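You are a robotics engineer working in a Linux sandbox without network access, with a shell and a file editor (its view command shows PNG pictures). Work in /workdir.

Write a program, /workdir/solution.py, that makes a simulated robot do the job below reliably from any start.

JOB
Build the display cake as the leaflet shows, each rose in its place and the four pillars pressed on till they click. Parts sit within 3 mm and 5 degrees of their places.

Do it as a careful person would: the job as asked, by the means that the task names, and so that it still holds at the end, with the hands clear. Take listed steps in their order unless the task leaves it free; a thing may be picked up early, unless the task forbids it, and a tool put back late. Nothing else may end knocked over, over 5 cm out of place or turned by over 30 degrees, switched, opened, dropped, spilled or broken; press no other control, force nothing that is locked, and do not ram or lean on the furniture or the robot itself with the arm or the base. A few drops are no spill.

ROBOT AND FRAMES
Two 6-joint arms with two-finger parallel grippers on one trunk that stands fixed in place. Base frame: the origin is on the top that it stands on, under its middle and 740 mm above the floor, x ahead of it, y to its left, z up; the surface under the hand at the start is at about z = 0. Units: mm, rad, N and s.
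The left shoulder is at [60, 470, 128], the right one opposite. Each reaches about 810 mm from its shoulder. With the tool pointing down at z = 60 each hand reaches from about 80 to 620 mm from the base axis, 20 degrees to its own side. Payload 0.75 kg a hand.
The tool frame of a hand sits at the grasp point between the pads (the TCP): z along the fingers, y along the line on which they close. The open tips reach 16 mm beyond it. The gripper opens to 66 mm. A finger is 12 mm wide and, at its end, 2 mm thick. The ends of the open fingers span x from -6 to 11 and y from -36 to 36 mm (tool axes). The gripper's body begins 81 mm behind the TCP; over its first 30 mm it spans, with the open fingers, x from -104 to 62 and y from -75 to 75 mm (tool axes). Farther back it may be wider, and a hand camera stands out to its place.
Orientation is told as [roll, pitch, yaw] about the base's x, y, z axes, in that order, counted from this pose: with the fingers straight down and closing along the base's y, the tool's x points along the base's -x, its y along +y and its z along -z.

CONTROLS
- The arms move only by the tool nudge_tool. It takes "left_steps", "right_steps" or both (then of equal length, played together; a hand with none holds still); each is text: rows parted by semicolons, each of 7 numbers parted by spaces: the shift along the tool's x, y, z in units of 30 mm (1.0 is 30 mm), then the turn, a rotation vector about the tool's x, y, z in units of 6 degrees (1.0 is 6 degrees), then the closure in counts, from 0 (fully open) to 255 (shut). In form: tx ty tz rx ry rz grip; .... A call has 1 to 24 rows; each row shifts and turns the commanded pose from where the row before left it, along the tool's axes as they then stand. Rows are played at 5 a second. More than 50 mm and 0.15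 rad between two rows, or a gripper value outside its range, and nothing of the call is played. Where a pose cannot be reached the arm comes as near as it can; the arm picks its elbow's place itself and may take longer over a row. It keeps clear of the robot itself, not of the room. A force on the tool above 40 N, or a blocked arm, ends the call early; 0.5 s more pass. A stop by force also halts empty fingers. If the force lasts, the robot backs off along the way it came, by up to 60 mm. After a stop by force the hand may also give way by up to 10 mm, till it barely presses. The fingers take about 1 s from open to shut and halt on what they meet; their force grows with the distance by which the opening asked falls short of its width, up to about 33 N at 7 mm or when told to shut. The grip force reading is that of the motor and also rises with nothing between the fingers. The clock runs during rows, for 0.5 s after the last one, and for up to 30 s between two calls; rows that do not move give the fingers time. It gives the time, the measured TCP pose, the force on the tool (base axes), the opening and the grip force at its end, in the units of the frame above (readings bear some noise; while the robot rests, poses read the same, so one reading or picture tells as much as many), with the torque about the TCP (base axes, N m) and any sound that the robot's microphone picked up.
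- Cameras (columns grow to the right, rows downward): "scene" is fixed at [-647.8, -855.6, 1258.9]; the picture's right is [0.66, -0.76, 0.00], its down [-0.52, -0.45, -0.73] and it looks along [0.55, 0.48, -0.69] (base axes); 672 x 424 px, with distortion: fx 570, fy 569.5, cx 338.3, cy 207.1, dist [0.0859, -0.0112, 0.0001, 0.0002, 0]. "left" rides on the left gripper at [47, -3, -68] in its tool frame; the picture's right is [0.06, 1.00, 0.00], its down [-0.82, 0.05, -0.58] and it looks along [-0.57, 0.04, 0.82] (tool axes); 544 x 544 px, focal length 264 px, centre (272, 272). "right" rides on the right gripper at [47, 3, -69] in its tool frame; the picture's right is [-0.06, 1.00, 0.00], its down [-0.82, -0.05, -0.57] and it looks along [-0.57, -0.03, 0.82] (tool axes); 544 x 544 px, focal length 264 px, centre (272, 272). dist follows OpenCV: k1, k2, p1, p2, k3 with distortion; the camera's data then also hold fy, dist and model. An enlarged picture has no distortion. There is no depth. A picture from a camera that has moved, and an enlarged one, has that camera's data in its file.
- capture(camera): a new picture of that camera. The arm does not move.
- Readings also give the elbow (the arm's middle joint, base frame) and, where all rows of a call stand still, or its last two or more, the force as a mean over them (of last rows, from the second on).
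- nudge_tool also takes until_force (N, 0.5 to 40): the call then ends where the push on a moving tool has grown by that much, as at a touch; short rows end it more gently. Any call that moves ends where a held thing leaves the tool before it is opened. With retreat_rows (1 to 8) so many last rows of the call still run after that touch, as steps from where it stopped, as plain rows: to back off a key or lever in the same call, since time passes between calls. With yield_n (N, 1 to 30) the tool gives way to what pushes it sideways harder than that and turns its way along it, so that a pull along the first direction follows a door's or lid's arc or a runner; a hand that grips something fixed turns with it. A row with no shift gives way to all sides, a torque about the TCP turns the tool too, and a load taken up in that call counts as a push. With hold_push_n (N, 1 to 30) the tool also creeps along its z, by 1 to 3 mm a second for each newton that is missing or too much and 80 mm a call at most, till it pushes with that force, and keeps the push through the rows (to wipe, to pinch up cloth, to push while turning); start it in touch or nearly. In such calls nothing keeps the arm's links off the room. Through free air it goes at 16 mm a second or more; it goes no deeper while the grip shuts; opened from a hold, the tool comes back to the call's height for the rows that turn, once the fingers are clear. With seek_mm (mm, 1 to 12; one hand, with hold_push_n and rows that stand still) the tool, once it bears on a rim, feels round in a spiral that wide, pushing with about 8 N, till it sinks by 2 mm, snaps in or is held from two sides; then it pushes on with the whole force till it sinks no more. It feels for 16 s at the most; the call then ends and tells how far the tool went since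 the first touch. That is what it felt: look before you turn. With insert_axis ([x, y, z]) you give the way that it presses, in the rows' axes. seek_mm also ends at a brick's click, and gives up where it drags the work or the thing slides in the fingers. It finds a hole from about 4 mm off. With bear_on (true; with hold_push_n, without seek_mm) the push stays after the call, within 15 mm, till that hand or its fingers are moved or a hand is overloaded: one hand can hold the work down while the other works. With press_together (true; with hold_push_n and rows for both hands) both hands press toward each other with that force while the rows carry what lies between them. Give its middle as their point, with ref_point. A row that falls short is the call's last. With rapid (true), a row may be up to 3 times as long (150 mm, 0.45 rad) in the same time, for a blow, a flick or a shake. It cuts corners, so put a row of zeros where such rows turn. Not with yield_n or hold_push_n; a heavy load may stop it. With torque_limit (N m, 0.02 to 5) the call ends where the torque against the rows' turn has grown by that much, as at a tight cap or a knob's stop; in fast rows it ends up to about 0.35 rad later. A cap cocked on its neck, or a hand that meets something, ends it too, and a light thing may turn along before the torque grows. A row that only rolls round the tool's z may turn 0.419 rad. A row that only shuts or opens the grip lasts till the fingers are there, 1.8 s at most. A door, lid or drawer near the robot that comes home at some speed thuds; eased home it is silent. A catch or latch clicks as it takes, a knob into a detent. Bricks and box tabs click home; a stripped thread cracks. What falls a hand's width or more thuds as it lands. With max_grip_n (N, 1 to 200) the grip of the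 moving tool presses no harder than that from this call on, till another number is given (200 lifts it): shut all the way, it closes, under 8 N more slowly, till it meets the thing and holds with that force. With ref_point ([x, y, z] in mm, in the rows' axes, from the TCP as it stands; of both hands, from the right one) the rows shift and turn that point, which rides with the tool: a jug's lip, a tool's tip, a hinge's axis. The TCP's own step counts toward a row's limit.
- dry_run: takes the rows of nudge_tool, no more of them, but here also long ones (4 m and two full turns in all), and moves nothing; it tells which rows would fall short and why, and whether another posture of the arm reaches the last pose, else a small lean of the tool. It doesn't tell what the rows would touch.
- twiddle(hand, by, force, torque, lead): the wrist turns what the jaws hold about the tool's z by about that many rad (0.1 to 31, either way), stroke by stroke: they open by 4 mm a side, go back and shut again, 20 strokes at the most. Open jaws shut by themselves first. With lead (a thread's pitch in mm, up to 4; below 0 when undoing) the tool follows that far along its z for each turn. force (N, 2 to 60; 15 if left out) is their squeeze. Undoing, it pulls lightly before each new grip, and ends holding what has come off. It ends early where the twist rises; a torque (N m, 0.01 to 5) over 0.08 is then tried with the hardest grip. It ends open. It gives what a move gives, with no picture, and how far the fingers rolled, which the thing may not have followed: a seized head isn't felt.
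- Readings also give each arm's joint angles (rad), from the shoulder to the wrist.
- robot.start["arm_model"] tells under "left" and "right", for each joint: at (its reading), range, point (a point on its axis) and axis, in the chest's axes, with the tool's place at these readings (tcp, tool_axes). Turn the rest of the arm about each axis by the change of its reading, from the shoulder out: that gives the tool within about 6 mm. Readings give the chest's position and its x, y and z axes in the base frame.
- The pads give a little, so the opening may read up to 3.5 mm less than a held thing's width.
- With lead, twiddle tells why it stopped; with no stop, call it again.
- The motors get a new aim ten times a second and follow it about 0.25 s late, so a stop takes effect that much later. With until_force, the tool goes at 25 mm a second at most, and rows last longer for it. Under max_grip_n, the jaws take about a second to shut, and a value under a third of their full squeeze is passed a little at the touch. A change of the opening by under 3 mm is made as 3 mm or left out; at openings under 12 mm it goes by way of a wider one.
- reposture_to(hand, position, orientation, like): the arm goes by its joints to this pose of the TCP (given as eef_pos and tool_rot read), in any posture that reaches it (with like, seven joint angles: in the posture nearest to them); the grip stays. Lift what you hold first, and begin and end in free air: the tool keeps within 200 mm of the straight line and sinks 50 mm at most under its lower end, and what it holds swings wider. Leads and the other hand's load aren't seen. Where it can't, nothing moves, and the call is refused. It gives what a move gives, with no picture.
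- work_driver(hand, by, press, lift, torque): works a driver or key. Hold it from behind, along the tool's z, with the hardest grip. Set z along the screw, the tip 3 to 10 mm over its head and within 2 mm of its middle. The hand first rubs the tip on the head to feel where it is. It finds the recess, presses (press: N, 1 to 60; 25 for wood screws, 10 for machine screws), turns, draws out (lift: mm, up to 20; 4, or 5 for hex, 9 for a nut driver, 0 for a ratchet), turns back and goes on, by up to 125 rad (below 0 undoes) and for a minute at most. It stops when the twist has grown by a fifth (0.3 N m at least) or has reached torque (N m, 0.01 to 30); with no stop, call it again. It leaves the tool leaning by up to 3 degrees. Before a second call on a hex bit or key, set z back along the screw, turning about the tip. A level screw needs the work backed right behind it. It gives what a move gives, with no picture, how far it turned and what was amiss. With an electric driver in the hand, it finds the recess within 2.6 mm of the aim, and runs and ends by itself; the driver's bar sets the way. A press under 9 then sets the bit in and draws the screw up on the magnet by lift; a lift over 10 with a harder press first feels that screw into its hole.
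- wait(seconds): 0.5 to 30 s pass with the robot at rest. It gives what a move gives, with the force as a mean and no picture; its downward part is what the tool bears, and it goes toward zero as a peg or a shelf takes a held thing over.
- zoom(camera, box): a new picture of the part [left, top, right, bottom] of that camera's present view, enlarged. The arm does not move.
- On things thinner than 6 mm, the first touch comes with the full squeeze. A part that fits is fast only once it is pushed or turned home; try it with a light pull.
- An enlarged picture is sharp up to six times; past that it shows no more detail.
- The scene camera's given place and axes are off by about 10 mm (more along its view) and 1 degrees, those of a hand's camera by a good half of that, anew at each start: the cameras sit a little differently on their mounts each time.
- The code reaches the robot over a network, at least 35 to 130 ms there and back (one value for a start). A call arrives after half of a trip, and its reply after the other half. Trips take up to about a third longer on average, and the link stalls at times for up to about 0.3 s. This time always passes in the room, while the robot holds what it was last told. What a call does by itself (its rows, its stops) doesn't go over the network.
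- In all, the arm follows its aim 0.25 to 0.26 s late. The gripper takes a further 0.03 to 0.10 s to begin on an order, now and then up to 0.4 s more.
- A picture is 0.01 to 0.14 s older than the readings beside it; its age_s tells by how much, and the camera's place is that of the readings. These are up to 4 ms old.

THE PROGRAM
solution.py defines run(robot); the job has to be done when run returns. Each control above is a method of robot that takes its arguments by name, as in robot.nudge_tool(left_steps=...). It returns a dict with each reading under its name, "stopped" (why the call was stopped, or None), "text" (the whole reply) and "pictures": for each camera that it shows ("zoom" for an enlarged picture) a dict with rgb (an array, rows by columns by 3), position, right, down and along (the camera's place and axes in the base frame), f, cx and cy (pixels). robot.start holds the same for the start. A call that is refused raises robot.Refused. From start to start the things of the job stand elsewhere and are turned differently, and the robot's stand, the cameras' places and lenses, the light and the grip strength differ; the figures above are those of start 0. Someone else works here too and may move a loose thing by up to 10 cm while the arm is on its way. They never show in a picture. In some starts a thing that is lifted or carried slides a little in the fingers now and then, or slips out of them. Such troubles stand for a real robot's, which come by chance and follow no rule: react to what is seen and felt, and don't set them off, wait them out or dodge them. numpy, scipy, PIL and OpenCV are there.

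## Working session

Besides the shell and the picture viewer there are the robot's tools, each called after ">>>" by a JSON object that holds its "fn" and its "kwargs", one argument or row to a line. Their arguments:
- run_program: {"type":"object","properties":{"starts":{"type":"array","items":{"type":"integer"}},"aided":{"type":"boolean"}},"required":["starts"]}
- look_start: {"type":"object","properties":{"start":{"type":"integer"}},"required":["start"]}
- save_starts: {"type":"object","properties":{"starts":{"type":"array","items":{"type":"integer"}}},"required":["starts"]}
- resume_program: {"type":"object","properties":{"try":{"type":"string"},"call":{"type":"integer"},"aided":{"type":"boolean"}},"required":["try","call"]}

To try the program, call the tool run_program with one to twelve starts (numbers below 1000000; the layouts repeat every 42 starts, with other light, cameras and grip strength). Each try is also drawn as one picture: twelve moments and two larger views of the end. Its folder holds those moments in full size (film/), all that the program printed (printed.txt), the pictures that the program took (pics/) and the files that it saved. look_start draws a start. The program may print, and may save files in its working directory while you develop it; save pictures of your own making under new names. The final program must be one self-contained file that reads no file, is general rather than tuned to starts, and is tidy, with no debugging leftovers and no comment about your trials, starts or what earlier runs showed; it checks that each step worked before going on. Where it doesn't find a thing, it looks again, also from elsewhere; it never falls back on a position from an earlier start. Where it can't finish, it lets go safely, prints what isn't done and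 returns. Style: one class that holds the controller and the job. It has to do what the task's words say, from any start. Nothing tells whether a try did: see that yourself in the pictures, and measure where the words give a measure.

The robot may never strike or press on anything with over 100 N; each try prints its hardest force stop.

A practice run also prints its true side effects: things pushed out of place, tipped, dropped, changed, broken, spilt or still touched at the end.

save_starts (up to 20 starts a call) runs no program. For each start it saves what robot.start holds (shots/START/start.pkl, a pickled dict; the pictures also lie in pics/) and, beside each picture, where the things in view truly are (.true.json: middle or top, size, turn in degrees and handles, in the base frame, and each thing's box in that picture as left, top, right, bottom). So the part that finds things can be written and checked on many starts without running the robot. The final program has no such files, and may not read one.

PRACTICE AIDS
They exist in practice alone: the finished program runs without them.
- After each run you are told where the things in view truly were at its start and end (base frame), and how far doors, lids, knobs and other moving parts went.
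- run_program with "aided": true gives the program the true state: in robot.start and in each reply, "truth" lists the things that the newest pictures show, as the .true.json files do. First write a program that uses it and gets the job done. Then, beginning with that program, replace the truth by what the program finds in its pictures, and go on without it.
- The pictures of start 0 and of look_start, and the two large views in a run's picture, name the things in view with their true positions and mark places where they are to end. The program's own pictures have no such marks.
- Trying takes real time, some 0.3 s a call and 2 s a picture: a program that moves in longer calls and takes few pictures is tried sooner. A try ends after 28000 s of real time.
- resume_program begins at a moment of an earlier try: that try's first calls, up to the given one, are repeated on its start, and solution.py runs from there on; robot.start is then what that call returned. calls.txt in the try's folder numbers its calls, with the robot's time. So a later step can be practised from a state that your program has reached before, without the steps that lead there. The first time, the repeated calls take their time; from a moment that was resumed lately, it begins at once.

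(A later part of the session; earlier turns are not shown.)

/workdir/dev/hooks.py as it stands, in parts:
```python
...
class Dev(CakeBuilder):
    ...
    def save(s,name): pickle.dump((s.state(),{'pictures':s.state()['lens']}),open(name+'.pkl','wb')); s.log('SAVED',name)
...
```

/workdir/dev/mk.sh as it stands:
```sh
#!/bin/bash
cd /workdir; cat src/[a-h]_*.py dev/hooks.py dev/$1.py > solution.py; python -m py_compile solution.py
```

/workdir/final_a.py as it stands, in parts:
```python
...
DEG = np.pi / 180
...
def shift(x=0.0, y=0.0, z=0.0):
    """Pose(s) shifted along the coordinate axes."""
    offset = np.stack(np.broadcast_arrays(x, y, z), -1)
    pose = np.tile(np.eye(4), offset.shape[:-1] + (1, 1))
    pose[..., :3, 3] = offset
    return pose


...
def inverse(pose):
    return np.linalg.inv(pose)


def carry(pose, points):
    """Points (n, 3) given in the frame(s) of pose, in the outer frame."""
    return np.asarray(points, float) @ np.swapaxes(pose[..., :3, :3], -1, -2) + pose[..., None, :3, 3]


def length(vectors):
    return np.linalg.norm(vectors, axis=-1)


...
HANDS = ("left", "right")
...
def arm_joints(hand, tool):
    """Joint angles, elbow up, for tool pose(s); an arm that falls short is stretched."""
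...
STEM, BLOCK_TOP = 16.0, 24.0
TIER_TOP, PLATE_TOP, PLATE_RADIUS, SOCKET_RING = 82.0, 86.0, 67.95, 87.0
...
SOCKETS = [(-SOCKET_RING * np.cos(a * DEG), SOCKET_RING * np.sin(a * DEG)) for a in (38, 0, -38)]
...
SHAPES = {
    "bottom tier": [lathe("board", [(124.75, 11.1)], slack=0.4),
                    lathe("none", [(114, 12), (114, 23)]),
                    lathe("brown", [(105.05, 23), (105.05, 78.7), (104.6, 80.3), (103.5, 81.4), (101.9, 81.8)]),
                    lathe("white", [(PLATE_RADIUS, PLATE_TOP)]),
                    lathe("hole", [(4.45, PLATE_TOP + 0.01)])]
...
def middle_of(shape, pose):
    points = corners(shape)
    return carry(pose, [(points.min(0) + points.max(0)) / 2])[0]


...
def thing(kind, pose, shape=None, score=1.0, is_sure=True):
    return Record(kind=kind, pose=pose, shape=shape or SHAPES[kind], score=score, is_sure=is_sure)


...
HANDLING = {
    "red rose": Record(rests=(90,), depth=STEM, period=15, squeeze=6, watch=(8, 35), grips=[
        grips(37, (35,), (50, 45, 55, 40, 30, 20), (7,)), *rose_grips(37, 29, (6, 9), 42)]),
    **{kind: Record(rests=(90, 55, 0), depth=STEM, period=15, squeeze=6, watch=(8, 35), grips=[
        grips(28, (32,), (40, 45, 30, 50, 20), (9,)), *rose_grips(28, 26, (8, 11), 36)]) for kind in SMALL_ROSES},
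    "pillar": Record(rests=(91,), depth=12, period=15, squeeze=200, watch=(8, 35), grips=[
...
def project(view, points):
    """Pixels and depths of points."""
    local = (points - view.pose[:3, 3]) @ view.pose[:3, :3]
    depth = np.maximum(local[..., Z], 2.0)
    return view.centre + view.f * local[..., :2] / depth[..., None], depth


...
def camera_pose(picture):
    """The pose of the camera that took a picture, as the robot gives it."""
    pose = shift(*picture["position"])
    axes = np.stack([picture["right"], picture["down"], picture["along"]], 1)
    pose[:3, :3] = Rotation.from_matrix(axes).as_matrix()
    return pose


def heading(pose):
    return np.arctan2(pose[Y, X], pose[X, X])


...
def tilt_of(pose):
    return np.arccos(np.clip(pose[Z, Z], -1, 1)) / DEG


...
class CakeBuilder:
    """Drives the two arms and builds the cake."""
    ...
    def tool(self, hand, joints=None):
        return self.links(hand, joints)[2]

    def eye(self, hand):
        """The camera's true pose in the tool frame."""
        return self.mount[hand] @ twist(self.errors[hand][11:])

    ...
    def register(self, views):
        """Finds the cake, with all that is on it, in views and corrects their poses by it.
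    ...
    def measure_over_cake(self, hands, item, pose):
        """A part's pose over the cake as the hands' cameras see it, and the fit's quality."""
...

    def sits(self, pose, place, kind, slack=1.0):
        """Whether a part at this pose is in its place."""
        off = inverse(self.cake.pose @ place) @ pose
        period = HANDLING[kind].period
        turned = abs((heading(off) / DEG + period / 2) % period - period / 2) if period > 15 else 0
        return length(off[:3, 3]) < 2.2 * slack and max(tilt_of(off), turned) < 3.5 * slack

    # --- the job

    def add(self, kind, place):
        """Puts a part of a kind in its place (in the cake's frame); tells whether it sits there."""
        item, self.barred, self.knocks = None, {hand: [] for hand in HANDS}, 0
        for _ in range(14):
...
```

```bash
cd /workdir; cat dev/off.py | head -40; sed -n 873,897p solution.py; sed -n 118,141p solution.py; cat > dev/t78.py <<'E'
import sys,json,glob,pickle,os
import numpy as np
from PIL import Image
exec(open('/workdir/final_a.py').read())
import __main__
np.set_printoptions(precision=1,suppress=True,linewidth=200)
class U(pickle.Unpickler):
    def find_class(s,m,n):
        return globals()[n] if n=='Record' else super().find_class(m,n)
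state,_=U(open('runs/034_start38/step2.pkl','rb')).load()
def load(n):
    j=json.load(open(f'runs/033_start38/pics/{n}_zoom.json')); j['rgb']=np.array(Image.open(f'runs/033_start38/pics/{n}_zoom.png').convert('RGB')); return j
tiles=[]
for a,b in ((367,368),(419,420),(467,468),(526,527),(580,581),(639,640),(696,697),(749,750)):
    c=CakeBuilder.__new__(CakeBuilder); vars(c).update(pickle.loads(pickle.dumps(state))); c.held=dict.fromkeys(HANDS)
    pics={'left':load(a),'right':load(b)}
    for h,p in pics.items():
        C=camera_pose(p); u,_,v=np.linalg.svd(C[:3,:3]); C[:3,:3]=u@v
        c.joints[h]=arm_joints(h,C@inverse(c.mount[h]))
    c.opening={'left':66,'right':44}
    c.things=[t for t in c.things if t.kind!='pink rose']
    place=shift(*SOCKETS[0],TIER_TOP+.75-STEM)
    def look(h,*a):
        p=pics[h]; return Record(hand=h,joints=dict(c.joints),openings=dict(c.opening),pose=c.tool(h)@c.eye(h),f=p['f'],centre=np.array([p['cx'],p['cy']]),rgb=p['rgb']*c.balance[h])
    c.look=look; c.follow_cake=lambda:print('lost')
    c.register([look(h) for h in HANDS])
    item=thing('pink rose',c.cake.pose@place); c.things.append(item)
    pose,q=c.measure_over_cake(HANDS,item,item.pose)
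    off=inverse(c.cake.pose@place)@pose
    print(a,'q %.2f'%q,'tip',off[:3,3],'lean',off[:2,Z]/DEG,'head',carry(off,[(0,0,28)])[0]-(0,0,28),'sits',c.sits(pose,place,'pink rose'))
    views=[look(h) for h in HANDS]; c.register(views)
    for v in views:
        px,d=project(v,carry(pose,[(0,0,24)])[0]); r=26*v.f/d; k=190/(2*r)
        M=np.array([[k,0,95-k*px[0]],[0,k,95-k*px[1]]]); im=cv2.warpAffine((np.clip(v.rgb/255,0,1)**.6*255).astype(np.uint8),M,(190,190),flags=cv2.INTER_CUBIC)
        raw=im.copy()
        for P,col in((c.cake.pose@place,(0,255,0)),(pose,(255,255,0))):
            for s in item.shape[1:]:
                h=cv2.convexHull((project(v,carry(P,s.points))[0]@M[:,:2].T+M[:,2]).astype(np.float32)); cv2.polylines(im,[np.round(h*16).astype(np.int32)],True,col,1,cv2.LINE_AA,4)
        tiles.append(np.vstack([raw,im]))
Image.fromarray(np.vstack([np.hstack(tiles[0::2]),np.hstack(tiles[1::2])])).save('/tmp/sheets/rose38.png')
E
python3 dev/t78.py
```

```text
import sys,pickle,glob,json,time
exec(''.join(open(f).read() for f in sorted(glob.glob('/workdir/src/[a-h]_*.py'))))
np.set_printoptions(precision=2,suppress=True,linewidth=200)
from PIL import Image
def mkview(P):
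    return Record(pose=camera_pose(P),f=P['f'],centre=np.array([P['cx'],P['cy']]),rgb=P['rgb'].astype(np.float32),hidden=np.zeros(P['rgb'].shape[:2],bool))
def mkctl(state):
    for t in state['things']+[h for h in state['held'].values() if h]:
        if t.kind in SHAPES: t.shape=SHAPES[t.kind]
    state.setdefault('claim',dict.fromkeys(HANDS)); state.setdefault('built',[state['cake']])
    c=CakeBuilder.__new__(CakeBuilder); vars(c).update(state); c.robot=Record(start=pickle.load(open('/workdir/shots/0/start.pkl','rb'))); return c
def loadview(run,i):
    d=pickle.load(open('/workdir/runs/%s/views/%03d.pkl'%(run,i),'rb')); c=mkctl(d.pop('state')); v=Record(**d)
    if not isinstance(v.joints,dict): v.joints={**c.joints,v.hand:v.joints}; v.openings=dict(c.opening)
    v.rgb=v.rgb*v.balance; v.hidden=np.zeros(v.rgb.shape[:2],bool); return c,v
def overlay(view,items,reach=1,k=1,flip=True,text=''):
    im=cv2.resize(np.clip(view.rgb,0,255).astype(np.uint8),None,fx=k,fy=k,interpolation=cv2.INTER_AREA if k<1 else cv2.INTER_CUBIC)
    hid=cv2.resize(view.hidden.astype(np.uint8),None,fx=k,fy=k)>0
    im[hid&~ndimage.binary_erosion(hid)]=(80,80,255)
    for shape,pose in items:
        e=find_edges(view,shape,pose,reach); u=project(view,carry(pose,e.points))[0]; g=edge_gaps(e,pose)
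        for p,f,gg,n in zip(u,e.found,g,0.2*reach+0.3*e.size+e.slack):
            cv2.circle(im,tuple(int(v) for v in (p*k-.5)*16),14,(0,255,0) if f and abs(gg)<2*n else (255,0,255) if f else (255,255,0),-1,cv2.LINE_AA,4)
    im=np.ascontiguousarray(im[::-1,::-1] if flip else im); cv2.putText(im,str(text),(3,14),0,.45,(255,255,0),1); return im
def sheet(ims,out='/workdir/v/a.png',cols=3):
    h=max(i.shape[0] for i in ims); w=max(i.shape[1] for i in ims); W=np.zeros((h*((len(ims)+cols-1)//cols),w*min(cols,len(ims)),3),np.uint8)
    for i,im in enumerate(ims): W[i//cols*h:i//cols*h+im.shape[0],i%cols*w:i%cols*w+im.shape[1]]=im
    Image.fromarray(W).save(out)
def sup_gaps(e,shape,pose):
    g=np.zeros(len(e.points))
    for i in set(e.pieces):
        m=e.pieces==i; u=project(e.view,carry(pose,shape[i].points))[0]
        g[m]=((e.normals[m]@u.T).max(1)-np.sum(e.spots[m]*e.normals[m],1))*e.size[m]
    return g
def fit_shape(groups,build,par,spread,reaches=(2,1.5,1,1,.6,.6),fixed=(),sig=3,verbose=True):
    """groups: list of [views,pose]; optimises par (dict) and poses"""
    keys=[k for k in par if k not in fixed]; p0=dict(par); spread=np.array(spread,float); org=[g[1] for g in groups]; st=[np.zeros(6) for g in groups]
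    def P(i,x):
        m=shift(*org[i][:3,3]); return m@twist(x*spread)@inverse(m)@org[i]
    for reach in reaches:
    def base_error(self, hand):
        shoulder = shift(*SHOULDER[hand])
        return shoulder @ twist(np.r_[self.errors[hand][6:11], 0]) @ inverse(shoulder)

    def links(self, hand, joints=None):
        """True poses of upper arm, forearm and tool at these joint readings."""
        joints = self.joints[hand] if joints is None else joints
        base = self.base_error(hand)
        return [base @ link for link in arm_links(hand, joints + self.errors[hand][:6])]

    def tool(self, hand, joints=None):
        return self.links(hand, joints)[2]

    def eye(self, hand):
        """The camera's true pose in the tool frame."""
        return self.mount[hand] @ twist(self.errors[hand][11:])

    def joints_for(self, hand, tool):
        """Joint readings at which the tool truly has these pose(s)."""
        joints = arm_joints(hand, inverse(self.base_error(hand)) @ tool) - self.errors[hand][:6]
        joints[..., (3, 5)] = (joints[..., (3, 5)] + np.pi) % (2 * np.pi) - np.pi
        return joints

    # --- collisions



def arm_links(hand, joints):
    """Poses of the upper arm, the forearm and the tool for joint angles (..., 6)."""
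    side, q = SIDE[hand], np.moveaxis(joints, -1, 0)
    upper = shift(*SHOULDER[hand]) @ turn(Z, side * q[0]) @ turn(Y, q[1])
    fore = upper @ shift(*ELBOW) @ turn(Y, q[2])
    wrist = fore @ shift(z=FOREARM) @ turn(Z, side * q[3]) @ turn(Y, q[4]) @ turn(Z, side * q[5])
    return upper, fore, wrist @ shift(z=HAND_LENGTH)


def arm_joints(hand, tool):
    """Joint angles, elbow up, for tool pose(s); an arm that falls short is stretched."""
    side, upper, kink = SIDE[hand], np.hypot(ELBOW[0], ELBOW[2]), np.arctan2(ELBOW[0], ELBOW[2])
    wrist = tool[..., :3, 3] - HAND_LENGTH * tool[..., :3, Z] - SHOULDER[hand]
    swing = np.arctan2(wrist[..., Y], wrist[..., X])
    bend = np.arccos(np.clip((length(wrist) ** 2 - upper ** 2 - FOREARM ** 2) / (2 * upper * FOREARM), -1, 1))
    lean = (np.arctan2(length(wrist[..., :2]), wrist[..., Z])
            - np.arctan2(FOREARM * np.sin(bend), upper + FOREARM * np.cos(bend)))
    m = turn(Y, -lean - bend) @ turn(Z, -swing) @ tool
    return np.stack([side * swing, lean - kink, bend + kink, side * np.arctan2(m[..., 1, 2], m[..., 0, 2]),
                     np.arccos(np.clip(m[..., 2, 2], -1, 1)), side * np.arctan2(m[..., 2, 1], -m[..., 2, 0])], -1)


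367 q 0.82 tip [0.8 0.8 0.6] lean [-3.  -1.6] head [-0.6  0.   0.6] sits True
419 q 0.76 tip [1.8 0.8 0.5] lean [-3.4 -1.3] head [0.2 0.2 0.4] sits False
467 q 0.81 tip [2.4 0.8 0.7] lean [-4.1 -2.9] head [ 0.4 -0.6  0.6] sits False
526 q 0.82 tip [0.8 0.5 0.5] lean [-2.7 -2.2] head [-0.6 -0.5  0.5] sits True
580 q 0.83 tip [1.4 1.2 0.5] lean [-2.8 -2. ] head [0.1 0.3 0.5] sits True
639 q 0.82 tip [0.7 0.8 0.3] lean [-2.6 -1. ] head [-0.5  0.3  0.3] sits True
696 q 0.79 tip [1.1 0.4 0.4] lean [-2.6 -1.6] head [-0.2 -0.3  0.4] sits True
749 q 0.83 tip [-1.8  0.  -0.1] lean [ 0.9 -0.1] head [-1.4 -0.  -0.1] sits True
```

View /tmp/sheets/rose38.png

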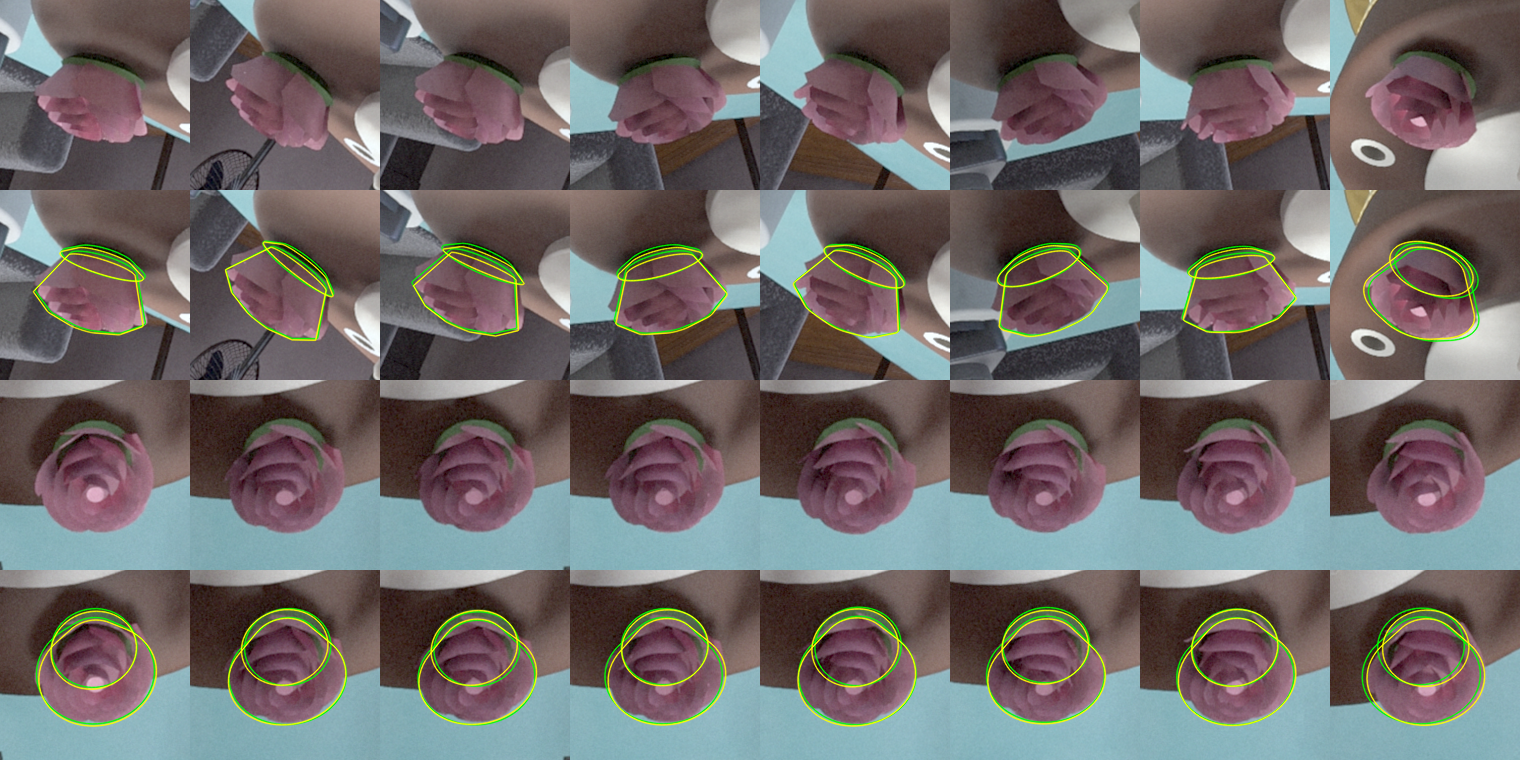

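```bash
cd /workdir; python3 - <<'E'
p='src/g_handling.py'; s=open(p).read()
old=s[s.index('    def sits(self'):]
print(old)
new='''    def sits(self, pose, place, kind, slack=1.0):
        """Whether a part at this pose is in its place.

        A rose's petals tell its lean only roughly; its socket holds it upright once its middle is in place.
        """
        seat, period = self.cake.pose @ place, HANDLING[kind].period
        off, way = inverse(seat) @ pose, middle_of(SHAPES[kind], pose) - middle_of(SHAPES[kind], seat)
        turned = abs((heading(off) / DEG + period / 2) % period - period / 2) if period > 15 else 0
        most = 8.0 if kind.endswith("rose") else 3.5 * slack
        return length(way) < 2.2 * slack and max(tilt_of(off), turned) < most

'''
s=s.replace(old,new); open(p,'w').write(s)
E
tail -c 300 src/g_handling.py | cat -A | tail -4; head -3 src/h_job.py; dev/final.sh; diff final_a.py solution.py; sed -i 's#/workdir/final_a.py#/workdir/solution.py#' dev/t78.py; python3 dev/t78.py; ls runs | sed 's/.*_start//' | sort -n | uniq | tr '\n' ' '
```

```text
    def sits(self, pose, place, kind, slack=1.0):
        """Whether a part at this pose is in its place."""
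        off = inverse(self.cake.pose @ place) @ pose
        period = HANDLING[kind].period
        turned = abs((heading(off) / DEG + period / 2) % period - period / 2) if period > 15 else 0
        return length(off[:3, 3]) < 2.2 * slack and max(tilt_of(off), turned) < 3.5 * slack


        turned = abs((heading(off) / DEG + period / 2) % period - period / 2) if period > 15 else 0$
        most = 8.0 if kind.endswith("rose") else 3.5 * slack$
        return length(way) < 2.2 * slack and max(tilt_of(off), turned) < most$
$
    # --- the job

    def add(self, kind, place):
1914 lines; long: [] trailing: [] 3 blanks: 0
used once: ['__init__']
no doc: ['__init__', 'residuals']
colours ['pink', 'yellow']
[]
1819,1821c1819,1824
<         """Whether a part at this pose is in its place."""
<         off = inverse(self.cake.pose @ place) @ pose
<         period = HANDLING[kind].period
---
>         """Whether a part at this pose is in its place.
> 
>         A rose's petals tell its lean only roughly; its socket holds it upright once its middle is in place.
>         """
>         seat, period = self.cake.pose @ place, HANDLING[kind].period
>         off, way = inverse(seat) @ pose, middle_of(SHAPES[kind], pose) - middle_of(SHAPES[kind], seat)
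1823c1826,1827
<         return length(off[:3, 3]) < 2.2 * slack and max(tilt_of(off), turned) < 3.5 * slack
---
>         most = 8.0 if kind.endswith("rose") else 3.5 * slack
>         return length(way) < 2.2 * slack and max(tilt_of(off), turned) < most
367 q 0.82 tip [0.8 0.8 0.6] lean [-3.  -1.6] head [-0.6  0.   0.6] sits True
419 q 0.76 tip [1.8 0.8 0.5] lean [-3.4 -1.3] head [0.2 0.2 0.4] sits True
467 q 0.81 tip [2.4 0.8 0.7] lean [-4.1 -2.9] head [ 0.4 -0.6  0.6] sits True
526 q 0.82 tip [0.8 0.5 0.5] lean [-2.7 -2.2] head [-0.6 -0.5  0.5] sits True
580 q 0.83 tip [1.4 1.2 0.5] lean [-2.8 -2. ] head [0.1 0.3 0.5] sits True
639 q 0.82 tip [0.7 0.8 0.3] lean [-2.6 -1. ] head [-0.5  0.3  0.3] sits True
696 q 0.79 tip [1.1 0.4 0.4] lean [-2.6 -1.6] head [-0.2 -0.3  0.4] sits True
749 q 0.83 tip [-1.8  0.  -0.1] lean [ 0.9 -0.1] head [-1.4 -0.  -0.1] sits True
0 1 2 3 4 5 6 7 8 9 10 11 12 13 14 15 16 17 18 19 20 21 22 23 24 25 26 27 28 29 30 31 32 33 34 35 36 37 38 39 40 41 42 43 44 45 46 47 48 49 50 51 52 53 54 55 56 57 58 59 60 61 68 70 71 84 91 92 93 
```

```bash
cd /workdir; cp solution.py final_b.py; for r in 030 031 032 033 034; do echo $r $(ls -d runs/${r}_* | wc -l) $(stat -c %y runs/${r}_*/printed.txt | sort | sed -n '1p;$p' | cut -c12-19) sol $(stat -c %y runs/${r}_*/solution.py | sort | head -1| cut -c12-19); done; grep -h "real time" runs/034_*/log.txt; dev/mk.sh x12
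```

```text
030 0 sol
031 6 09:46:14 09:57:54 sol 09:42:25
032 6 10:38:43 10:53:18 sol 10:05:43
033 12 11:40:34 11:59:05 sol 10:59:09
034 3 12:45:50 12:48:35 sol 12:06:01
[965 1237 v217] real time 2376.8676681518555 cpu 145.896370525
[1032 1357 v239] real time 2537.846156835556 cpu 118.86899872
[995 1344 v226] real time 2505.2261955738068 cpu 116.217247502
ls: cannot access 'runs/030_*': No such file or directory
stat: cannot statx 'runs/030_*/printed.txt': No such file or directory
stat: cannot statx 'runs/030_*/solution.py': No such file or directory
```

>>> {"fn": "run_program", "kwargs": {
  "starts": [217,223,224,225,226,227,228,229,230,231,232,233]
}}

```text
start 217: the program ran to its end; ended at 1279 s after 969 calls; force stops 0; side effects: none; picture: runs/035_start217/film.png
truly, at the start (base frame, mm): bottom tier middle [323.0, -1.0, 49.0], turned -87.0 degrees; red paste rose middle [254.0, 246.0, 18.0], turned 24.0 degrees; pink paste rose middle [592.0, 191.0, 18.0], turned 115.0 degrees; yellow paste rose middle [519.0, 259.0, 18.0], turned 8.0 degrees; white paste rose middle [507.0, 361.0, 18.0], turned 66.0 degrees; upper plate middle [415.0, -237.0, 17.0], turned -104.0 degrees; top tier middle [422.0, 239.0, 24.0], turned 13.0 degrees; heart topper middle [508.0, 65.0, 31.0], turned -46.0 degrees; cake pillar middle [201.0, -168.0, 11.0], turned -14.0 degrees; cake pillar middle [309.0, -380.0, 11.0], turned -156.0 degrees; cake pillar middle [221.0, -246.0, 11.0], turned -164.0 degrees; cake pillar middle [464.0, -394.0, 11.0], turned -13.0 degrees; flower block middle [320.0, 275.0, 12.0], turned -90.0 degrees; display cake leaflet middle [624.0, -275.0, 133.0], turned -92.0 degrees
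truly, at the end (base frame, mm): bottom tier middle [322.0, -3.0, 49.0], turned -88.0 degrees; red paste rose middle [322.0, -3.0, 92.0], turned 24.0 degrees; pink paste rose middle [251.0, 48.0, 84.0], turned 54.0 degrees; yellow paste rose middle [235.0, -7.0, 84.0], turned -159.0 degrees; white paste rose middle [256.0, -60.0, 84.0], turned -46.0 degrees; upper plate middle [321.0, -3.0, 170.0], turned 2.0 degrees; top tier middle [321.0, -3.0, 189.0], turned -25.0 degrees; heart topper middle [321.0, -4.0, 232.0], turned -89.0 degrees; cake pillar middle [287.0, -40.0, 124.0], turned -123.0 degrees; cake pillar middle [284.0, 32.0, 124.0], turned -73.0 degrees; cake pillar middle [359.0, -37.0, 124.0], turned -84.0 degrees; flower block middle [320.0, 275.0, 12.0], turned -90.0 degrees; display cake leaflet middle [624.0, -275.0, 133.0], turned -92.0 degrees
The cake is built.

start 223: the program ran to its end; ended at 1216 s after 941 calls; force stops 0; side effects: none; picture: runs/035_start223/film.png
truly, at the start (base frame, mm): bottom tier middle [314.0, -62.0, 49.0], turned -85.0 degrees; red paste rose middle [471.0, 266.0, 18.0], turned 84.0 degrees; pink paste rose middle [209.0, 141.0, 18.0], turned 0.0 degrees; yellow paste rose middle [138.0, 298.0, 18.0], turned 103.0 degrees; white paste rose middle [190.0, 228.0, 18.0], turned 97.0 degrees; upper plate middle [401.0, -471.0, 17.0], turned -148.0 degrees; top tier middle [566.0, 129.0, 24.0], turned 20.0 degrees; heart topper middle [520.0, 283.0, 31.0], turned -105.0 degrees; cake pillar middle [120.0, -339.0, 11.0], turned 148.0 degrees; cake pillar middle [284.0, -295.0, 11.0], turned -83.0 degrees; cake pillar middle [468.0, -339.0, 11.0], turned 166.0 degrees; cake pillar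 middle [229.0, -437.0, 11.0], turned 28.0 degrees; flower block middle [320.0, 225.0, 12.0], turned -90.0 degrees; display cake leaflet middle [631.0, -290.0, 133.0], turned -90.0 degrees
truly, at the end (base frame, mm): bottom tier middle [313.0, -67.0, 49.0], turned -86.0 degrees; red paste rose middle [313.0, -67.0, 92.0], turned 5.0 degrees; pink paste rose middle [240.0, -18.0, 84.0], turned 83.0 degrees; yellow paste rose middle [226.0, -73.0, 84.0], turned 140.0 degrees; white paste rose middle [249.0, -126.0, 84.0], turned 105.0 degrees; upper plate middle [313.0, -67.0, 170.0], turned -176.0 degrees; top tier middle [314.0, -67.0, 189.0], turned -5.0 degrees; heart topper middle [314.0, -67.0, 232.0], turned -86.0 degrees; cake pillar middle [279.0, -105.0, 124.0], turned -118.0 degrees; cake pillar middle [346.0, -28.0, 124.0], turned -97.0 degrees; cake pillar middle [351.0, -100.0, 124.0], turned -98.0 degrees; cake pillar middle [274.0, -34.0, 124.0], turned -140.0 degrees; flower block middle [320.0, 225.0, 12.0], turned -90.0 degrees; display cake leaflet middle [631.0, -290.0, 133.0], turned -90.0 degrees
The cake is built.

start 224: the program ran to its end; ended at 1220 s after 956 calls; force stops 0; side effects: none; picture: runs/035_start224/film.png
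truly, at the start (base frame, mm): bottom tier middle [350.0, -50.0, 49.0], turned -90.0 degrees; red paste rose middle [445.0, 320.0, 18.0], turned 160.0 degrees; pink paste rose middle [149.0, 222.0, 18.0], turned -153.0 degrees; yellow paste rose middle [373.0, 389.0, 18.0], turned -71.0 degrees; white paste rose middle [172.0, 137.0, 18.0], turned -16.0 degrees; upper plate middle [381.0, -261.0, 17.0], turned -89.0 degrees; top tier middle [515.0, 174.0, 24.0], turned -175.0 degrees; heart topper middle [516.0, 283.0, 31.0], turned 39.0 degrees; cake pillar middle [205.0, -342.0, 11.0], turned -73.0 degrees; cake pillar middle [271.0, -381.0, 11.0], turned 87.0 degrees; cake pillar middle [415.0, -472.0, 11.0], turned 173.0 degrees; cake pillar middle [434.0, -378.0, 11.0], turned 26.0 degrees; flower block middle [320.0, 225.0, 12.0], turned -90.0 degrees; display cake leaflet middle [631.0, -291.0, 133.0], turned -91.0 degrees
truly, at the end (base frame, mm): bottom tier middle [267.0, -63.0, 49.0], turned -91.0 degrees; red paste rose middle [267.0, -64.0, 92.0], turned 0.0 degrees; pink paste rose middle [199.0, -8.0, 84.0], turned -61.0 degrees; yellow paste rose middle [180.0, -62.0, 84.0], turned 142.0 degrees; white paste rose middle [198.0, -115.0, 84.0], turned -66.0 degrees; upper plate middle [267.0, -62.0, 170.0], turned -91.0 degrees; top tier middle [268.0, -62.0, 189.0], turned 134.0 degrees; heart topper middle [268.0, -61.0, 232.0], turned -93.0 degrees; cake pillar middle [231.0, -27.0, 124.0], turned -109.0 degrees; cake pillar middle [303.0, -27.0, 124.0], turned -87.0 degrees; cake pillar middle [230.0, -99.0, 124.0], turned -103.0 degrees; cake pillar middle [302.0, -99.0, 124.0], turned -123.0 degrees; flower block middle [320.0, 225.0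, 12.0], turned -90.0 degrees; display cake leaflet middle [631.0, -291.0, 133.0], turned -91.0 degrees
The cake is built.

start 225: the program ran to its end; ended at 1446 s after 1099 calls; force stops 0; side effects: none; picture: runs/035_start225/film.png
truly, at the start (base frame, mm): bottom tier middle [250.0, 50.0, 49.0], turned -90.0 degrees; red paste rose middle [476.0, 250.0, 18.0], turned -100.0 degrees; pink paste rose middle [299.0, 409.0, 18.0], turned -32.0 degrees; yellow paste rose middle [524.0, 270.0, 18.0], turned -77.0 degrees; white paste rose middle [324.0, 484.0, 18.0], turned 75.0 degrees; upper plate middle [307.0, -191.0, 17.0], turned -123.0 degrees; top tier middle [322.0, 247.0, 24.0], turned -89.0 degrees; heart topper middle [85.0, 312.0, 31.0], turned 48.0 degrees; cake pillar middle [99.0, -256.0, 11.0], turned 118.0 degrees; cake pillar middle [340.0, -394.0, 11.0], turned 36.0 degrees; cake pillar middle [33.0, -144.0, 11.0], turned -161.0 degrees; cake pillar middle [201.0, -393.0, 11.0], turned -82.0 degrees; display cake leaflet middle [516.0, -244.0, 133.0], turned -91.0 degrees; flower block middle [220.0, 325.0, 12.0], turned -90.0 degrees
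truly, at the end (base frame, mm): bottom tier middle [248.0, 45.0, 49.0], turned -91.0 degrees; red paste rose middle [248.0, 44.0, 92.0], turned 29.0 degrees; pink paste rose middle [181.0, 99.0, 84.0], turned 49.0 degrees; yellow paste rose middle [161.0, 46.0, 84.0], turned 107.0 degrees; white paste rose middle [179.0, -8.0, 84.0], turned -165.0 degrees; upper plate middle [249.0, 44.0, 170.0], turned -91.0 degrees; top tier middle [248.0, 45.0, 189.0], turned -120.0 degrees; heart topper middle [248.0, 44.0, 232.0], turned 90.0 degrees; cake pillar middle [213.0, 81.0, 124.0], turned -95.0 degrees; cake pillar middle [283.0, 8.0, 124.0], turned -110.0 degrees; cake pillar middle [211.0, 9.0, 124.0], turned -72.0 degrees; cake pillar middle [285.0, 80.0, 124.0], turned -70.0 degrees; display cake leaflet middle [516.0, -244.0, 133.0], turned -91.0 degrees; flower block middle [220.0, 325.0, 12.0], turned -90.0 degrees
The cake is built.

start 226: the program ran to its end; ended at 1338 s after 1014 calls; force stops 0; side effects: none; picture: runs/035_start226/film.png
truly, at the start (base frame, mm): bottom tier middle [350.0, -50.0, 49.0], turned -90.0 degrees; red paste rose middle [391.0, 210.0, 18.0], turned -115.0 degrees; pink paste rose middle [542.0, -9.0, 18.0], turned 62.0 degrees; yellow paste rose middle [318.0, 414.0, 18.0], turned -54.0 degrees; white paste rose middle [110.0, 109.0, 18.0], turned -141.0 degrees; upper plate middle [425.0, -265.0, 17.0], turned -90.0 degrees; top tier middle [537.0, 215.0, 24.0], turned 60.0 degrees; heart topper middle [156.0, 248.0, 31.0], turned 96.0 degrees; cake pillar middle [125.0, -272.0, 11.0], turned -162.0 degrees; cake pillar middle [276.0, -385.0, 11.0], turned 145.0 degrees; cake pillar middle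 [440.0, -378.0, 11.0], turned 106.0 degrees; cake pillar middle [138.0, -156.0, 11.0], turned 131.0 degrees; flower block middle [320.0, 225.0, 12.0], turned -90.0 degrees
truly, at the end (base frame, mm): bottom tier middle [348.0, -55.0, 49.0], turned -91.0 degrees; red paste rose middle [348.0, -54.0, 92.0], turned 44.0 degrees; pink paste rose middle [280.0, 0.0, 84.0], turned 71.0 degrees; yellow paste rose middle [261.0, -53.0, 84.0], turned 136.0 degrees; white paste rose middle [279.0, -107.0, 84.0], turned 105.0 degrees; upper plate middle [348.0, -54.0, 170.0], turned -91.0 degrees; top tier middle [348.0, -55.0, 189.0], turned 11.0 degrees; heart topper middle [347.0, -54.0, 232.0], turned -91.0 degrees; cake pillar middle [384.0, -91.0, 124.0], turned -87.0 degrees; cake pillar middle [313.0, -18.0, 124.0], turned -75.0 degrees; cake pillar middle [312.0, -90.0, 124.0], turned -124.0 degrees; display cake leaflet middle [614.0, -332.0, 133.0], turned -89.0 degrees; flower block middle [320.0, 225.0, 12.0], turned -90.0 degrees
The cake is built.

start 227: the program ran to its end; ended at 1303 s after 1039 calls; force stops 0; side effects: none; picture: runs/035_start227/film.png
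truly, at the start (base frame, mm): bottom tier middle [338.0, -53.0, 49.0], turned -90.0 degrees; red paste rose middle [463.0, 293.0, 18.0], turned -22.0 degrees; pink paste rose middle [145.0, 292.0, 18.0], turned -24.0 degrees; yellow paste rose middle [541.0, 36.0, 18.0], turned 37.0 degrees; white paste rose middle [441.0, 235.0, 18.0], turned -129.0 degrees; upper plate middle [404.0, -273.0, 17.0], turned -173.0 degrees; top tier middle [435.0, 140.0, 24.0], turned -90.0 degrees; heart topper middle [289.0, 446.0, 31.0], turned 126.0 degrees; cake pillar middle [141.0, -296.0, 11.0], turned 169.0 degrees; cake pillar middle [172.0, -144.0, 11.0], turned -75.0 degrees; cake pillar middle [280.0, -383.0, 11.0], turned 100.0 degrees; cake pillar middle [345.0, -514.0, 11.0], turned -80.0 degrees; flower block middle [320.0, 225.0, 12.0], turned -90.0 degrees; display cake leaflet middle [609.0, -357.0, 133.0], turned -89.0 degrees
truly, at the end (base frame, mm): bottom tier middle [335.0, -59.0, 49.0], turned -91.0 degrees; red paste rose middle [335.0, -59.0, 92.0], turned 0.0 degrees; pink paste rose middle [267.0, -4.0, 84.0], turned 63.0 degrees; yellow paste rose middle [249.0, -58.0, 84.0], turned 40.0 degrees; white paste rose middle [266.0, -111.0, 84.0], turned 164.0 degrees; upper plate middle [335.0, -60.0, 170.0], turned 179.0 degrees; top tier middle [334.0, -60.0, 189.0], turned -133.0 degrees; heart topper middle [334.0, -60.0, 232.0], turned -91.0 degrees; cake pillar middle [299.0, -95.0, 124.0], turned -71.0 degrees; cake pillar middle [299.0, -23.0, 124.0], turned -93.0 degrees; cake pillar middle [371.0, -96.0, 124.0], turned -86.0 degrees; flower block middle [320.0, 225.0, 12.0], turned -90.0 degrees; display cake leaflet middle [609.0, -357.0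, 133.0], turned -89.0 degrees
The cake is built.

start 228: the program ran to its end; ended at 1209 s after 903 calls; force stops 0; side effects: none; picture: runs/035_start228/film.png
truly, at the start (base frame, mm): bottom tier middle [350.0, -50.0, 49.0], turned -90.0 degrees; red paste rose middle [258.0, 380.0, 18.0], turned 140.0 degrees; pink paste rose middle [139.0, 273.0, 18.0], turned -155.0 degrees; yellow paste rose middle [402.0, 234.0, 18.0], turned -7.0 degrees; white paste rose middle [413.0, 298.0, 18.0], turned -84.0 degrees; upper plate middle [425.0, -265.0, 17.0], turned -90.0 degrees; top tier middle [496.0, 144.0, 24.0], turned -92.0 degrees; heart topper middle [98.0, 54.0, 31.0], turned -31.0 degrees; cake pillar middle [401.0, -477.0, 11.0], turned -26.0 degrees; cake pillar middle [299.0, -230.0, 11.0], turned 138.0 degrees; cake pillar middle [434.0, -378.0, 11.0], turned -76.0 degrees; cake pillar middle [192.0, -224.0, 11.0], turned -179.0 degrees; flower block middle [320.0, 225.0, 12.0], turned -90.0 degrees; display cake leaflet middle [620.0, -247.0, 133.0], turned -89.0 degrees
truly, at the end (base frame, mm): bottom tier middle [348.0, -56.0, 49.0], turned -90.0 degrees; red paste rose middle [348.0, -56.0, 92.0], turned 138.0 degrees; pink paste rose middle [280.0, -2.0, 84.0], turned -46.0 degrees; yellow paste rose middle [262.0, -55.0, 84.0], turned -101.0 degrees; white paste rose middle [280.0, -109.0, 84.0], turned 165.0 degrees; upper plate middle [349.0, -56.0, 170.0], turned -90.0 degrees; top tier middle [348.0, -56.0, 189.0], turned -124.0 degrees; heart topper middle [348.0, -56.0, 232.0], turned -92.0 degrees; cake pillar middle [384.0, -92.0, 124.0], turned -124.0 degrees; cake pillar middle [312.0, -20.0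, 124.0], turned -70.0 degrees; cake pillar middle [312.0, -92.0, 124.0], turned -124.0 degrees; flower block middle [320.0, 225.0, 12.0], turned -90.0 degrees; display cake leaflet middle [620.0, -247.0, 133.0], turned -89.0 degrees
The cake is built.

start 229: the program ran to its end; ended at 1115 s after 842 calls; force stops 0; side effects: none; picture: runs/035_start229/film.png
truly, at the start (base frame, mm): bottom tier middle [350.0, -50.0, 49.0], turned -90.0 degrees; red paste rose middle [421.0, 186.0, 18.0], turned -162.0 degrees; pink paste rose middle [179.0, 263.0, 18.0], turned -84.0 degrees; yellow paste rose middle [497.0, 210.0, 18.0], turned 175.0 degrees; white paste rose middle [452.0, 270.0, 18.0], turned -59.0 degrees; upper plate middle [424.0, -275.0, 17.0], turned -84.0 degrees; top tier middle [575.0, 58.0, 24.0], turned -69.0 degrees; heart topper middle [218.0, 190.0, 31.0], turned -21.0 degrees; cake pillar middle [240.0, -481.0, 11.0], turned 113.0 degrees; cake pillar middle [262.0, -228.0, 11.0], turned -157.0 degrees; cake pillar middle [262.0, -366.0, 11.0], turned 152.0 degrees; cake pillar middle [403.0, -490.0, 11.0], turned -95.0 degrees; flower block middle [320.0, 225.0, 12.0], turned -90.0 degrees; display cake leaflet middle [624.0, -290.0, 133.0], turned -90.0 degrees
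truly, at the end (base frame, mm): bottom tier middle [348.0, -54.0, 49.0], turned -90.0 degrees; red paste rose middle [349.0, -54.0, 92.0], turned 44.0 degrees; pink paste rose middle [280.0, 0.0, 84.0], turned 12.0 degrees; yellow paste rose middle [262.0, -53.0, 84.0], turned 111.0 degrees; white paste rose middle [280.0, -107.0, 84.0], turned -169.0 degrees; upper plate middle [348.0, -53.0, 170.0], turned -90.0 degrees; top tier middle [644.0, -6.0, 24.0], turned -48.0 degrees; heart topper middle [218.0, 190.0, 31.0], turned -21.0 degrees; cake pillar middle [313.0, -90.0, 124.0], turned -75.0 degrees; cake pillar middle [312.0, -18.0, 124.0], turned -69.0 degrees; cake pillar middle [384.0, -18.0, 124.0], turned -148.0 degrees; cake pillar middle [385.0, -90.0, 124.0], turned -58.0 degrees; flower block middle [320.0, 225.0, 12.0], turned -90.0 degrees; display cake leaflet middle [624.0, -290.0, 133.0], turned -90.0 degrees
Not done, since the top tier couldn't be found or put in its place. Still to be fitted: top tier, topper.

start 230: the program ran to its end; ended at 1202 s after 933 calls; force stops 0; side effects: none; picture: runs/035_start230/film.png
truly, at the start (base frame, mm): bottom tier middle [300.0, 0.0, 49.0], turned -90.0 degrees; red paste rose middle [493.0, 279.0, 18.0], turned 162.0 degrees; pink paste rose middle [113.0, 146.0, 18.0], turned 50.0 degrees; yellow paste rose middle [95.0, 256.0, 18.0], turned 89.0 degrees; white paste rose middle [280.0, 264.0, 26.0], turned -90.0 degrees; upper plate middle [343.0, -217.0, 17.0], turned -93.0 degrees; top tier middle [381.0, 218.0, 24.0], turned -98.0 degrees; heart topper middle [578.0, 211.0, 31.0], turned 160.0 degrees; cake pillar middle [207.0, -212.0, 11.0], turned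 75.0 degrees; cake pillar middle [120.0, -293.0, 11.0], turned 15.0 degrees; cake pillar middle [300.0, -402.0, 11.0], turned -69.0 degrees; cake pillar middle [368.0, -389.0, 11.0], turned 65.0 degrees; flower block middle [280.0, 299.0, 12.0], turned -90.0 degrees; display cake leaflet middle [569.0, -271.0, 133.0], turned -91.0 degrees
truly, at the end (base frame, mm): bottom tier middle [298.0, -4.0, 49.0], turned -90.0 degrees; red paste rose middle [299.0, -4.0, 92.0], turned 149.0 degrees; pink paste rose middle [230.0, 50.0, 84.0], turned 142.0 degrees; yellow paste rose middle [212.0, -3.0, 84.0], turned 80.0 degrees; white paste rose middle [229.0, -57.0, 84.0], turned 164.0 degrees; upper plate middle [298.0, -4.0, 170.0], turned -90.0 degrees; top tier middle [298.0, -4.0, 189.0], turned -114.0 degrees; heart topper middle [298.0, -5.0, 232.0], turned 90.0 degrees; cake pillar middle [262.0, -40.0, 124.0], turned -110.0 degrees; cake pillar middle [334.0, -40.0, 124.0], turned -34.0 degrees; cake pillar middle [335.0, 32.0, 124.0], turned -105.0 degrees; flower block middle [280.0, 300.0, 12.0], turned -90.0 degrees; display cake leaflet middle [569.0, -271.0, 133.0], turned -91.0 degrees
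The cake is built.

start 231: the program ran to its end; ended at 1224 s after 973 calls; force stops 0; side effects: none; picture: runs/035_start231/film.png
truly, at the start (base frame, mm): bottom tier middle [327.0, -2.0, 49.0], turned -88.0 degrees; red paste rose middle [371.0, 388.0, 23.0], turned 44.0 degrees; pink paste rose middle [231.0, 222.0, 18.0], turned -71.0 degrees; yellow paste rose middle [496.0, 376.0, 18.0], turned 147.0 degrees; white paste rose middle [230.0, 316.0, 18.0], turned -155.0 degrees; upper plate middle [430.0, -346.0, 17.0], turned -77.0 degrees; top tier middle [586.0, 194.0, 24.0], turned 152.0 degrees; heart topper middle [156.0, 260.0, 31.0], turned 24.0 degrees; cake pillar middle [144.0, -213.0, 11.0], turned -61.0 degrees; cake pillar middle [309.0, -351.0, 11.0], turned -98.0 degrees; cake pillar middle [136.0, -114.0, 11.0], turned 39.0 degrees; cake pillar middle [96.0, -296.0, 11.0], turned 31.0 degrees; flower block middle [320.0, 275.0, 12.0], turned -90.0 degrees; display cake leaflet middle [624.0, -240.0, 133.0], turned -90.0 degrees
truly, at the end (base frame, mm): bottom tier middle [325.0, -6.0, 49.0], turned -89.0 degrees; red paste rose middle [325.0, -6.0, 92.0], turned 151.0 degrees; pink paste rose middle [256.0, 46.0, 84.0], turned 7.0 degrees; yellow paste rose middle [238.0, -8.0, 84.0], turned -23.0 degrees; white paste rose middle [257.0, -61.0, 84.0], turned -149.0 degrees; upper plate middle [325.0, -7.0, 170.0], turned -89.0 degrees; top tier middle [326.0, -8.0, 189.0], turned 100.0 degrees; heart topper middle [326.0, -8.0, 232.0], turned 91.0 degrees; cake pillar middle [362.0, -41.0, 124.0], turned -84.0 degrees; cake pillar middle [288.0, 29.0, 124.0], turned -58.0 degrees; cake pillar middle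 [290.0, -43.0, 124.0], turned -108.0 degrees; flower block middle [320.0, 275.0, 12.0], turned -90.0 degrees; display cake leaflet middle [624.0, -240.0, 133.0], turned -90.0 degrees
The cake is built.

start 232: the program ran to its end; ended at 1477 s after 1157 calls; force stops 0; side effects: none; picture: runs/035_start232/film.png
truly, at the start (base frame, mm): bottom tier middle [304.0, -46.0, 49.0], turned -86.0 degrees; red paste rose middle [545.0, 73.0, 18.0], turned -62.0 degrees; pink paste rose middle [257.0, 360.0, 18.0], turned 63.0 degrees; yellow paste rose middle [119.0, 112.0, 18.0], turned 14.0 degrees; white paste rose middle [481.0, -13.0, 18.0], turned 2.0 degrees; upper plate middle [337.0, -277.0, 17.0], turned -8.0 degrees; top tier middle [524.0, 201.0, 24.0], turned -17.0 degrees; heart topper middle [410.0, 261.0, 31.0], turned 14.0 degrees; cake pillar middle [149.0, -298.0, 11.0], turned -113.0 degrees; cake pillar middle [220.0, -367.0, 11.0], turned 15.0 degrees; cake pillar middle [399.0, -410.0, 11.0], turned -149.0 degrees; cake pillar middle [216.0, -477.0, 11.0], turned 83.0 degrees; flower block middle [320.0, 225.0, 12.0], turned -90.0 degrees; display cake leaflet middle [583.0, -271.0, 133.0], turned -88.0 degrees
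truly, at the end (base frame, mm): bottom tier middle [301.0, -52.0, 49.0], turned -87.0 degrees; red paste rose middle [302.0, -52.0, 92.0], turned -177.0 degrees; pink paste rose middle [230.0, -2.0, 84.0], turned -133.0 degrees; yellow paste rose middle [214.0, -56.0, 84.0], turned 23.0 degrees; white paste rose middle [236.0, -109.0, 84.0], turned 17.0 degrees; upper plate middle [301.0, -53.0, 170.0], turned 3.0 degrees; top tier middle [300.0, -52.0, 189.0], turned -42.0 degrees; heart topper middle [301.0, -52.0, 232.0], turned 92.0 degrees; cake pillar middle [267.0, -90.0, 124.0], turned -118.0 degrees; cake pillar middle [339.0, -86.0, 124.0], turned -96.0 degrees; cake pillar middle [263.0, -18.0, 124.0], turned -88.0 degrees; display cake leaflet middle [583.0, -271.0, 133.0], turned -88.0 degrees; flower block middle [320.0, 225.0, 12.0], turned -90.0 degrees
The cake is built.

start 233: the program ran to its end; ended at 1441 s after 1113 calls; force stops 0; side effects: none; picture: runs/035_start233/film.png
truly, at the start (base frame, mm): bottom tier middle [347.0, -44.0, 49.0], turned -85.0 degrees; red paste rose middle [116.0, 20.0, 18.0], turned -85.0 degrees; pink paste rose middle [193.0, 184.0, 18.0], turned -172.0 degrees; yellow paste rose middle [223.0, 268.0, 18.0], turned 43.0 degrees; white paste rose middle [116.0, 278.0, 18.0], turned -156.0 degrees; upper plate middle [425.0, -265.0, 17.0], turned -90.0 degrees; top tier middle [534.0, 262.0, 24.0], turned -97.0 degrees; heart topper middle [526.0, 74.0, 31.0], turned -83.0 degrees; cake pillar middle [338.0, -448.0, 11.0], turned -22.0 degrees; cake pillar middle [212.0, -277.0, 11.0], turned 72.0 degrees; cake pillar middle [309.0, -261.0, 11.0], turned 134.0 degrees; cake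 pillar middle [120.0, -233.0, 11.0], turned -97.0 degrees; flower block middle [320.0, 225.0, 12.0], turned -90.0 degrees; display cake leaflet middle [611.0, -337.0, 133.0], turned -90.0 degrees
truly, at the end (base frame, mm): bottom tier middle [346.0, -46.0, 49.0], turned -85.0 degrees; red paste rose middle [347.0, -46.0, 92.0], turned -26.0 degrees; pink paste rose middle [274.0, 2.0, 84.0], turned -73.0 degrees; yellow paste rose middle [259.0, -52.0, 84.0], turned 71.0 degrees; white paste rose middle [282.0, -105.0, 84.0], turned -96.0 degrees; upper plate middle [346.0, -46.0, 170.0], turned -86.0 degrees; top tier middle [346.0, -45.0, 189.0], turned 115.0 degrees; heart topper middle [345.0, -45.0, 232.0], turned -89.0 degrees; cake pillar middle [307.0, -13.0, 124.0], turned 1.0 degrees; cake pillar middle [385.0, -79.0, 124.0], turned -41.0 degrees; cake pillar middle [379.0, -7.0, 124.0], turned -53.0 degrees; cake pillar middle [313.0, -85.0, 124.0], turned -78.0 degrees; display cake leaflet middle [611.0, -337.0, 133.0], turned -90.0 degrees; flower block middle [320.0, 225.0, 12.0], turned -90.0 degrees
The cake is built.
```

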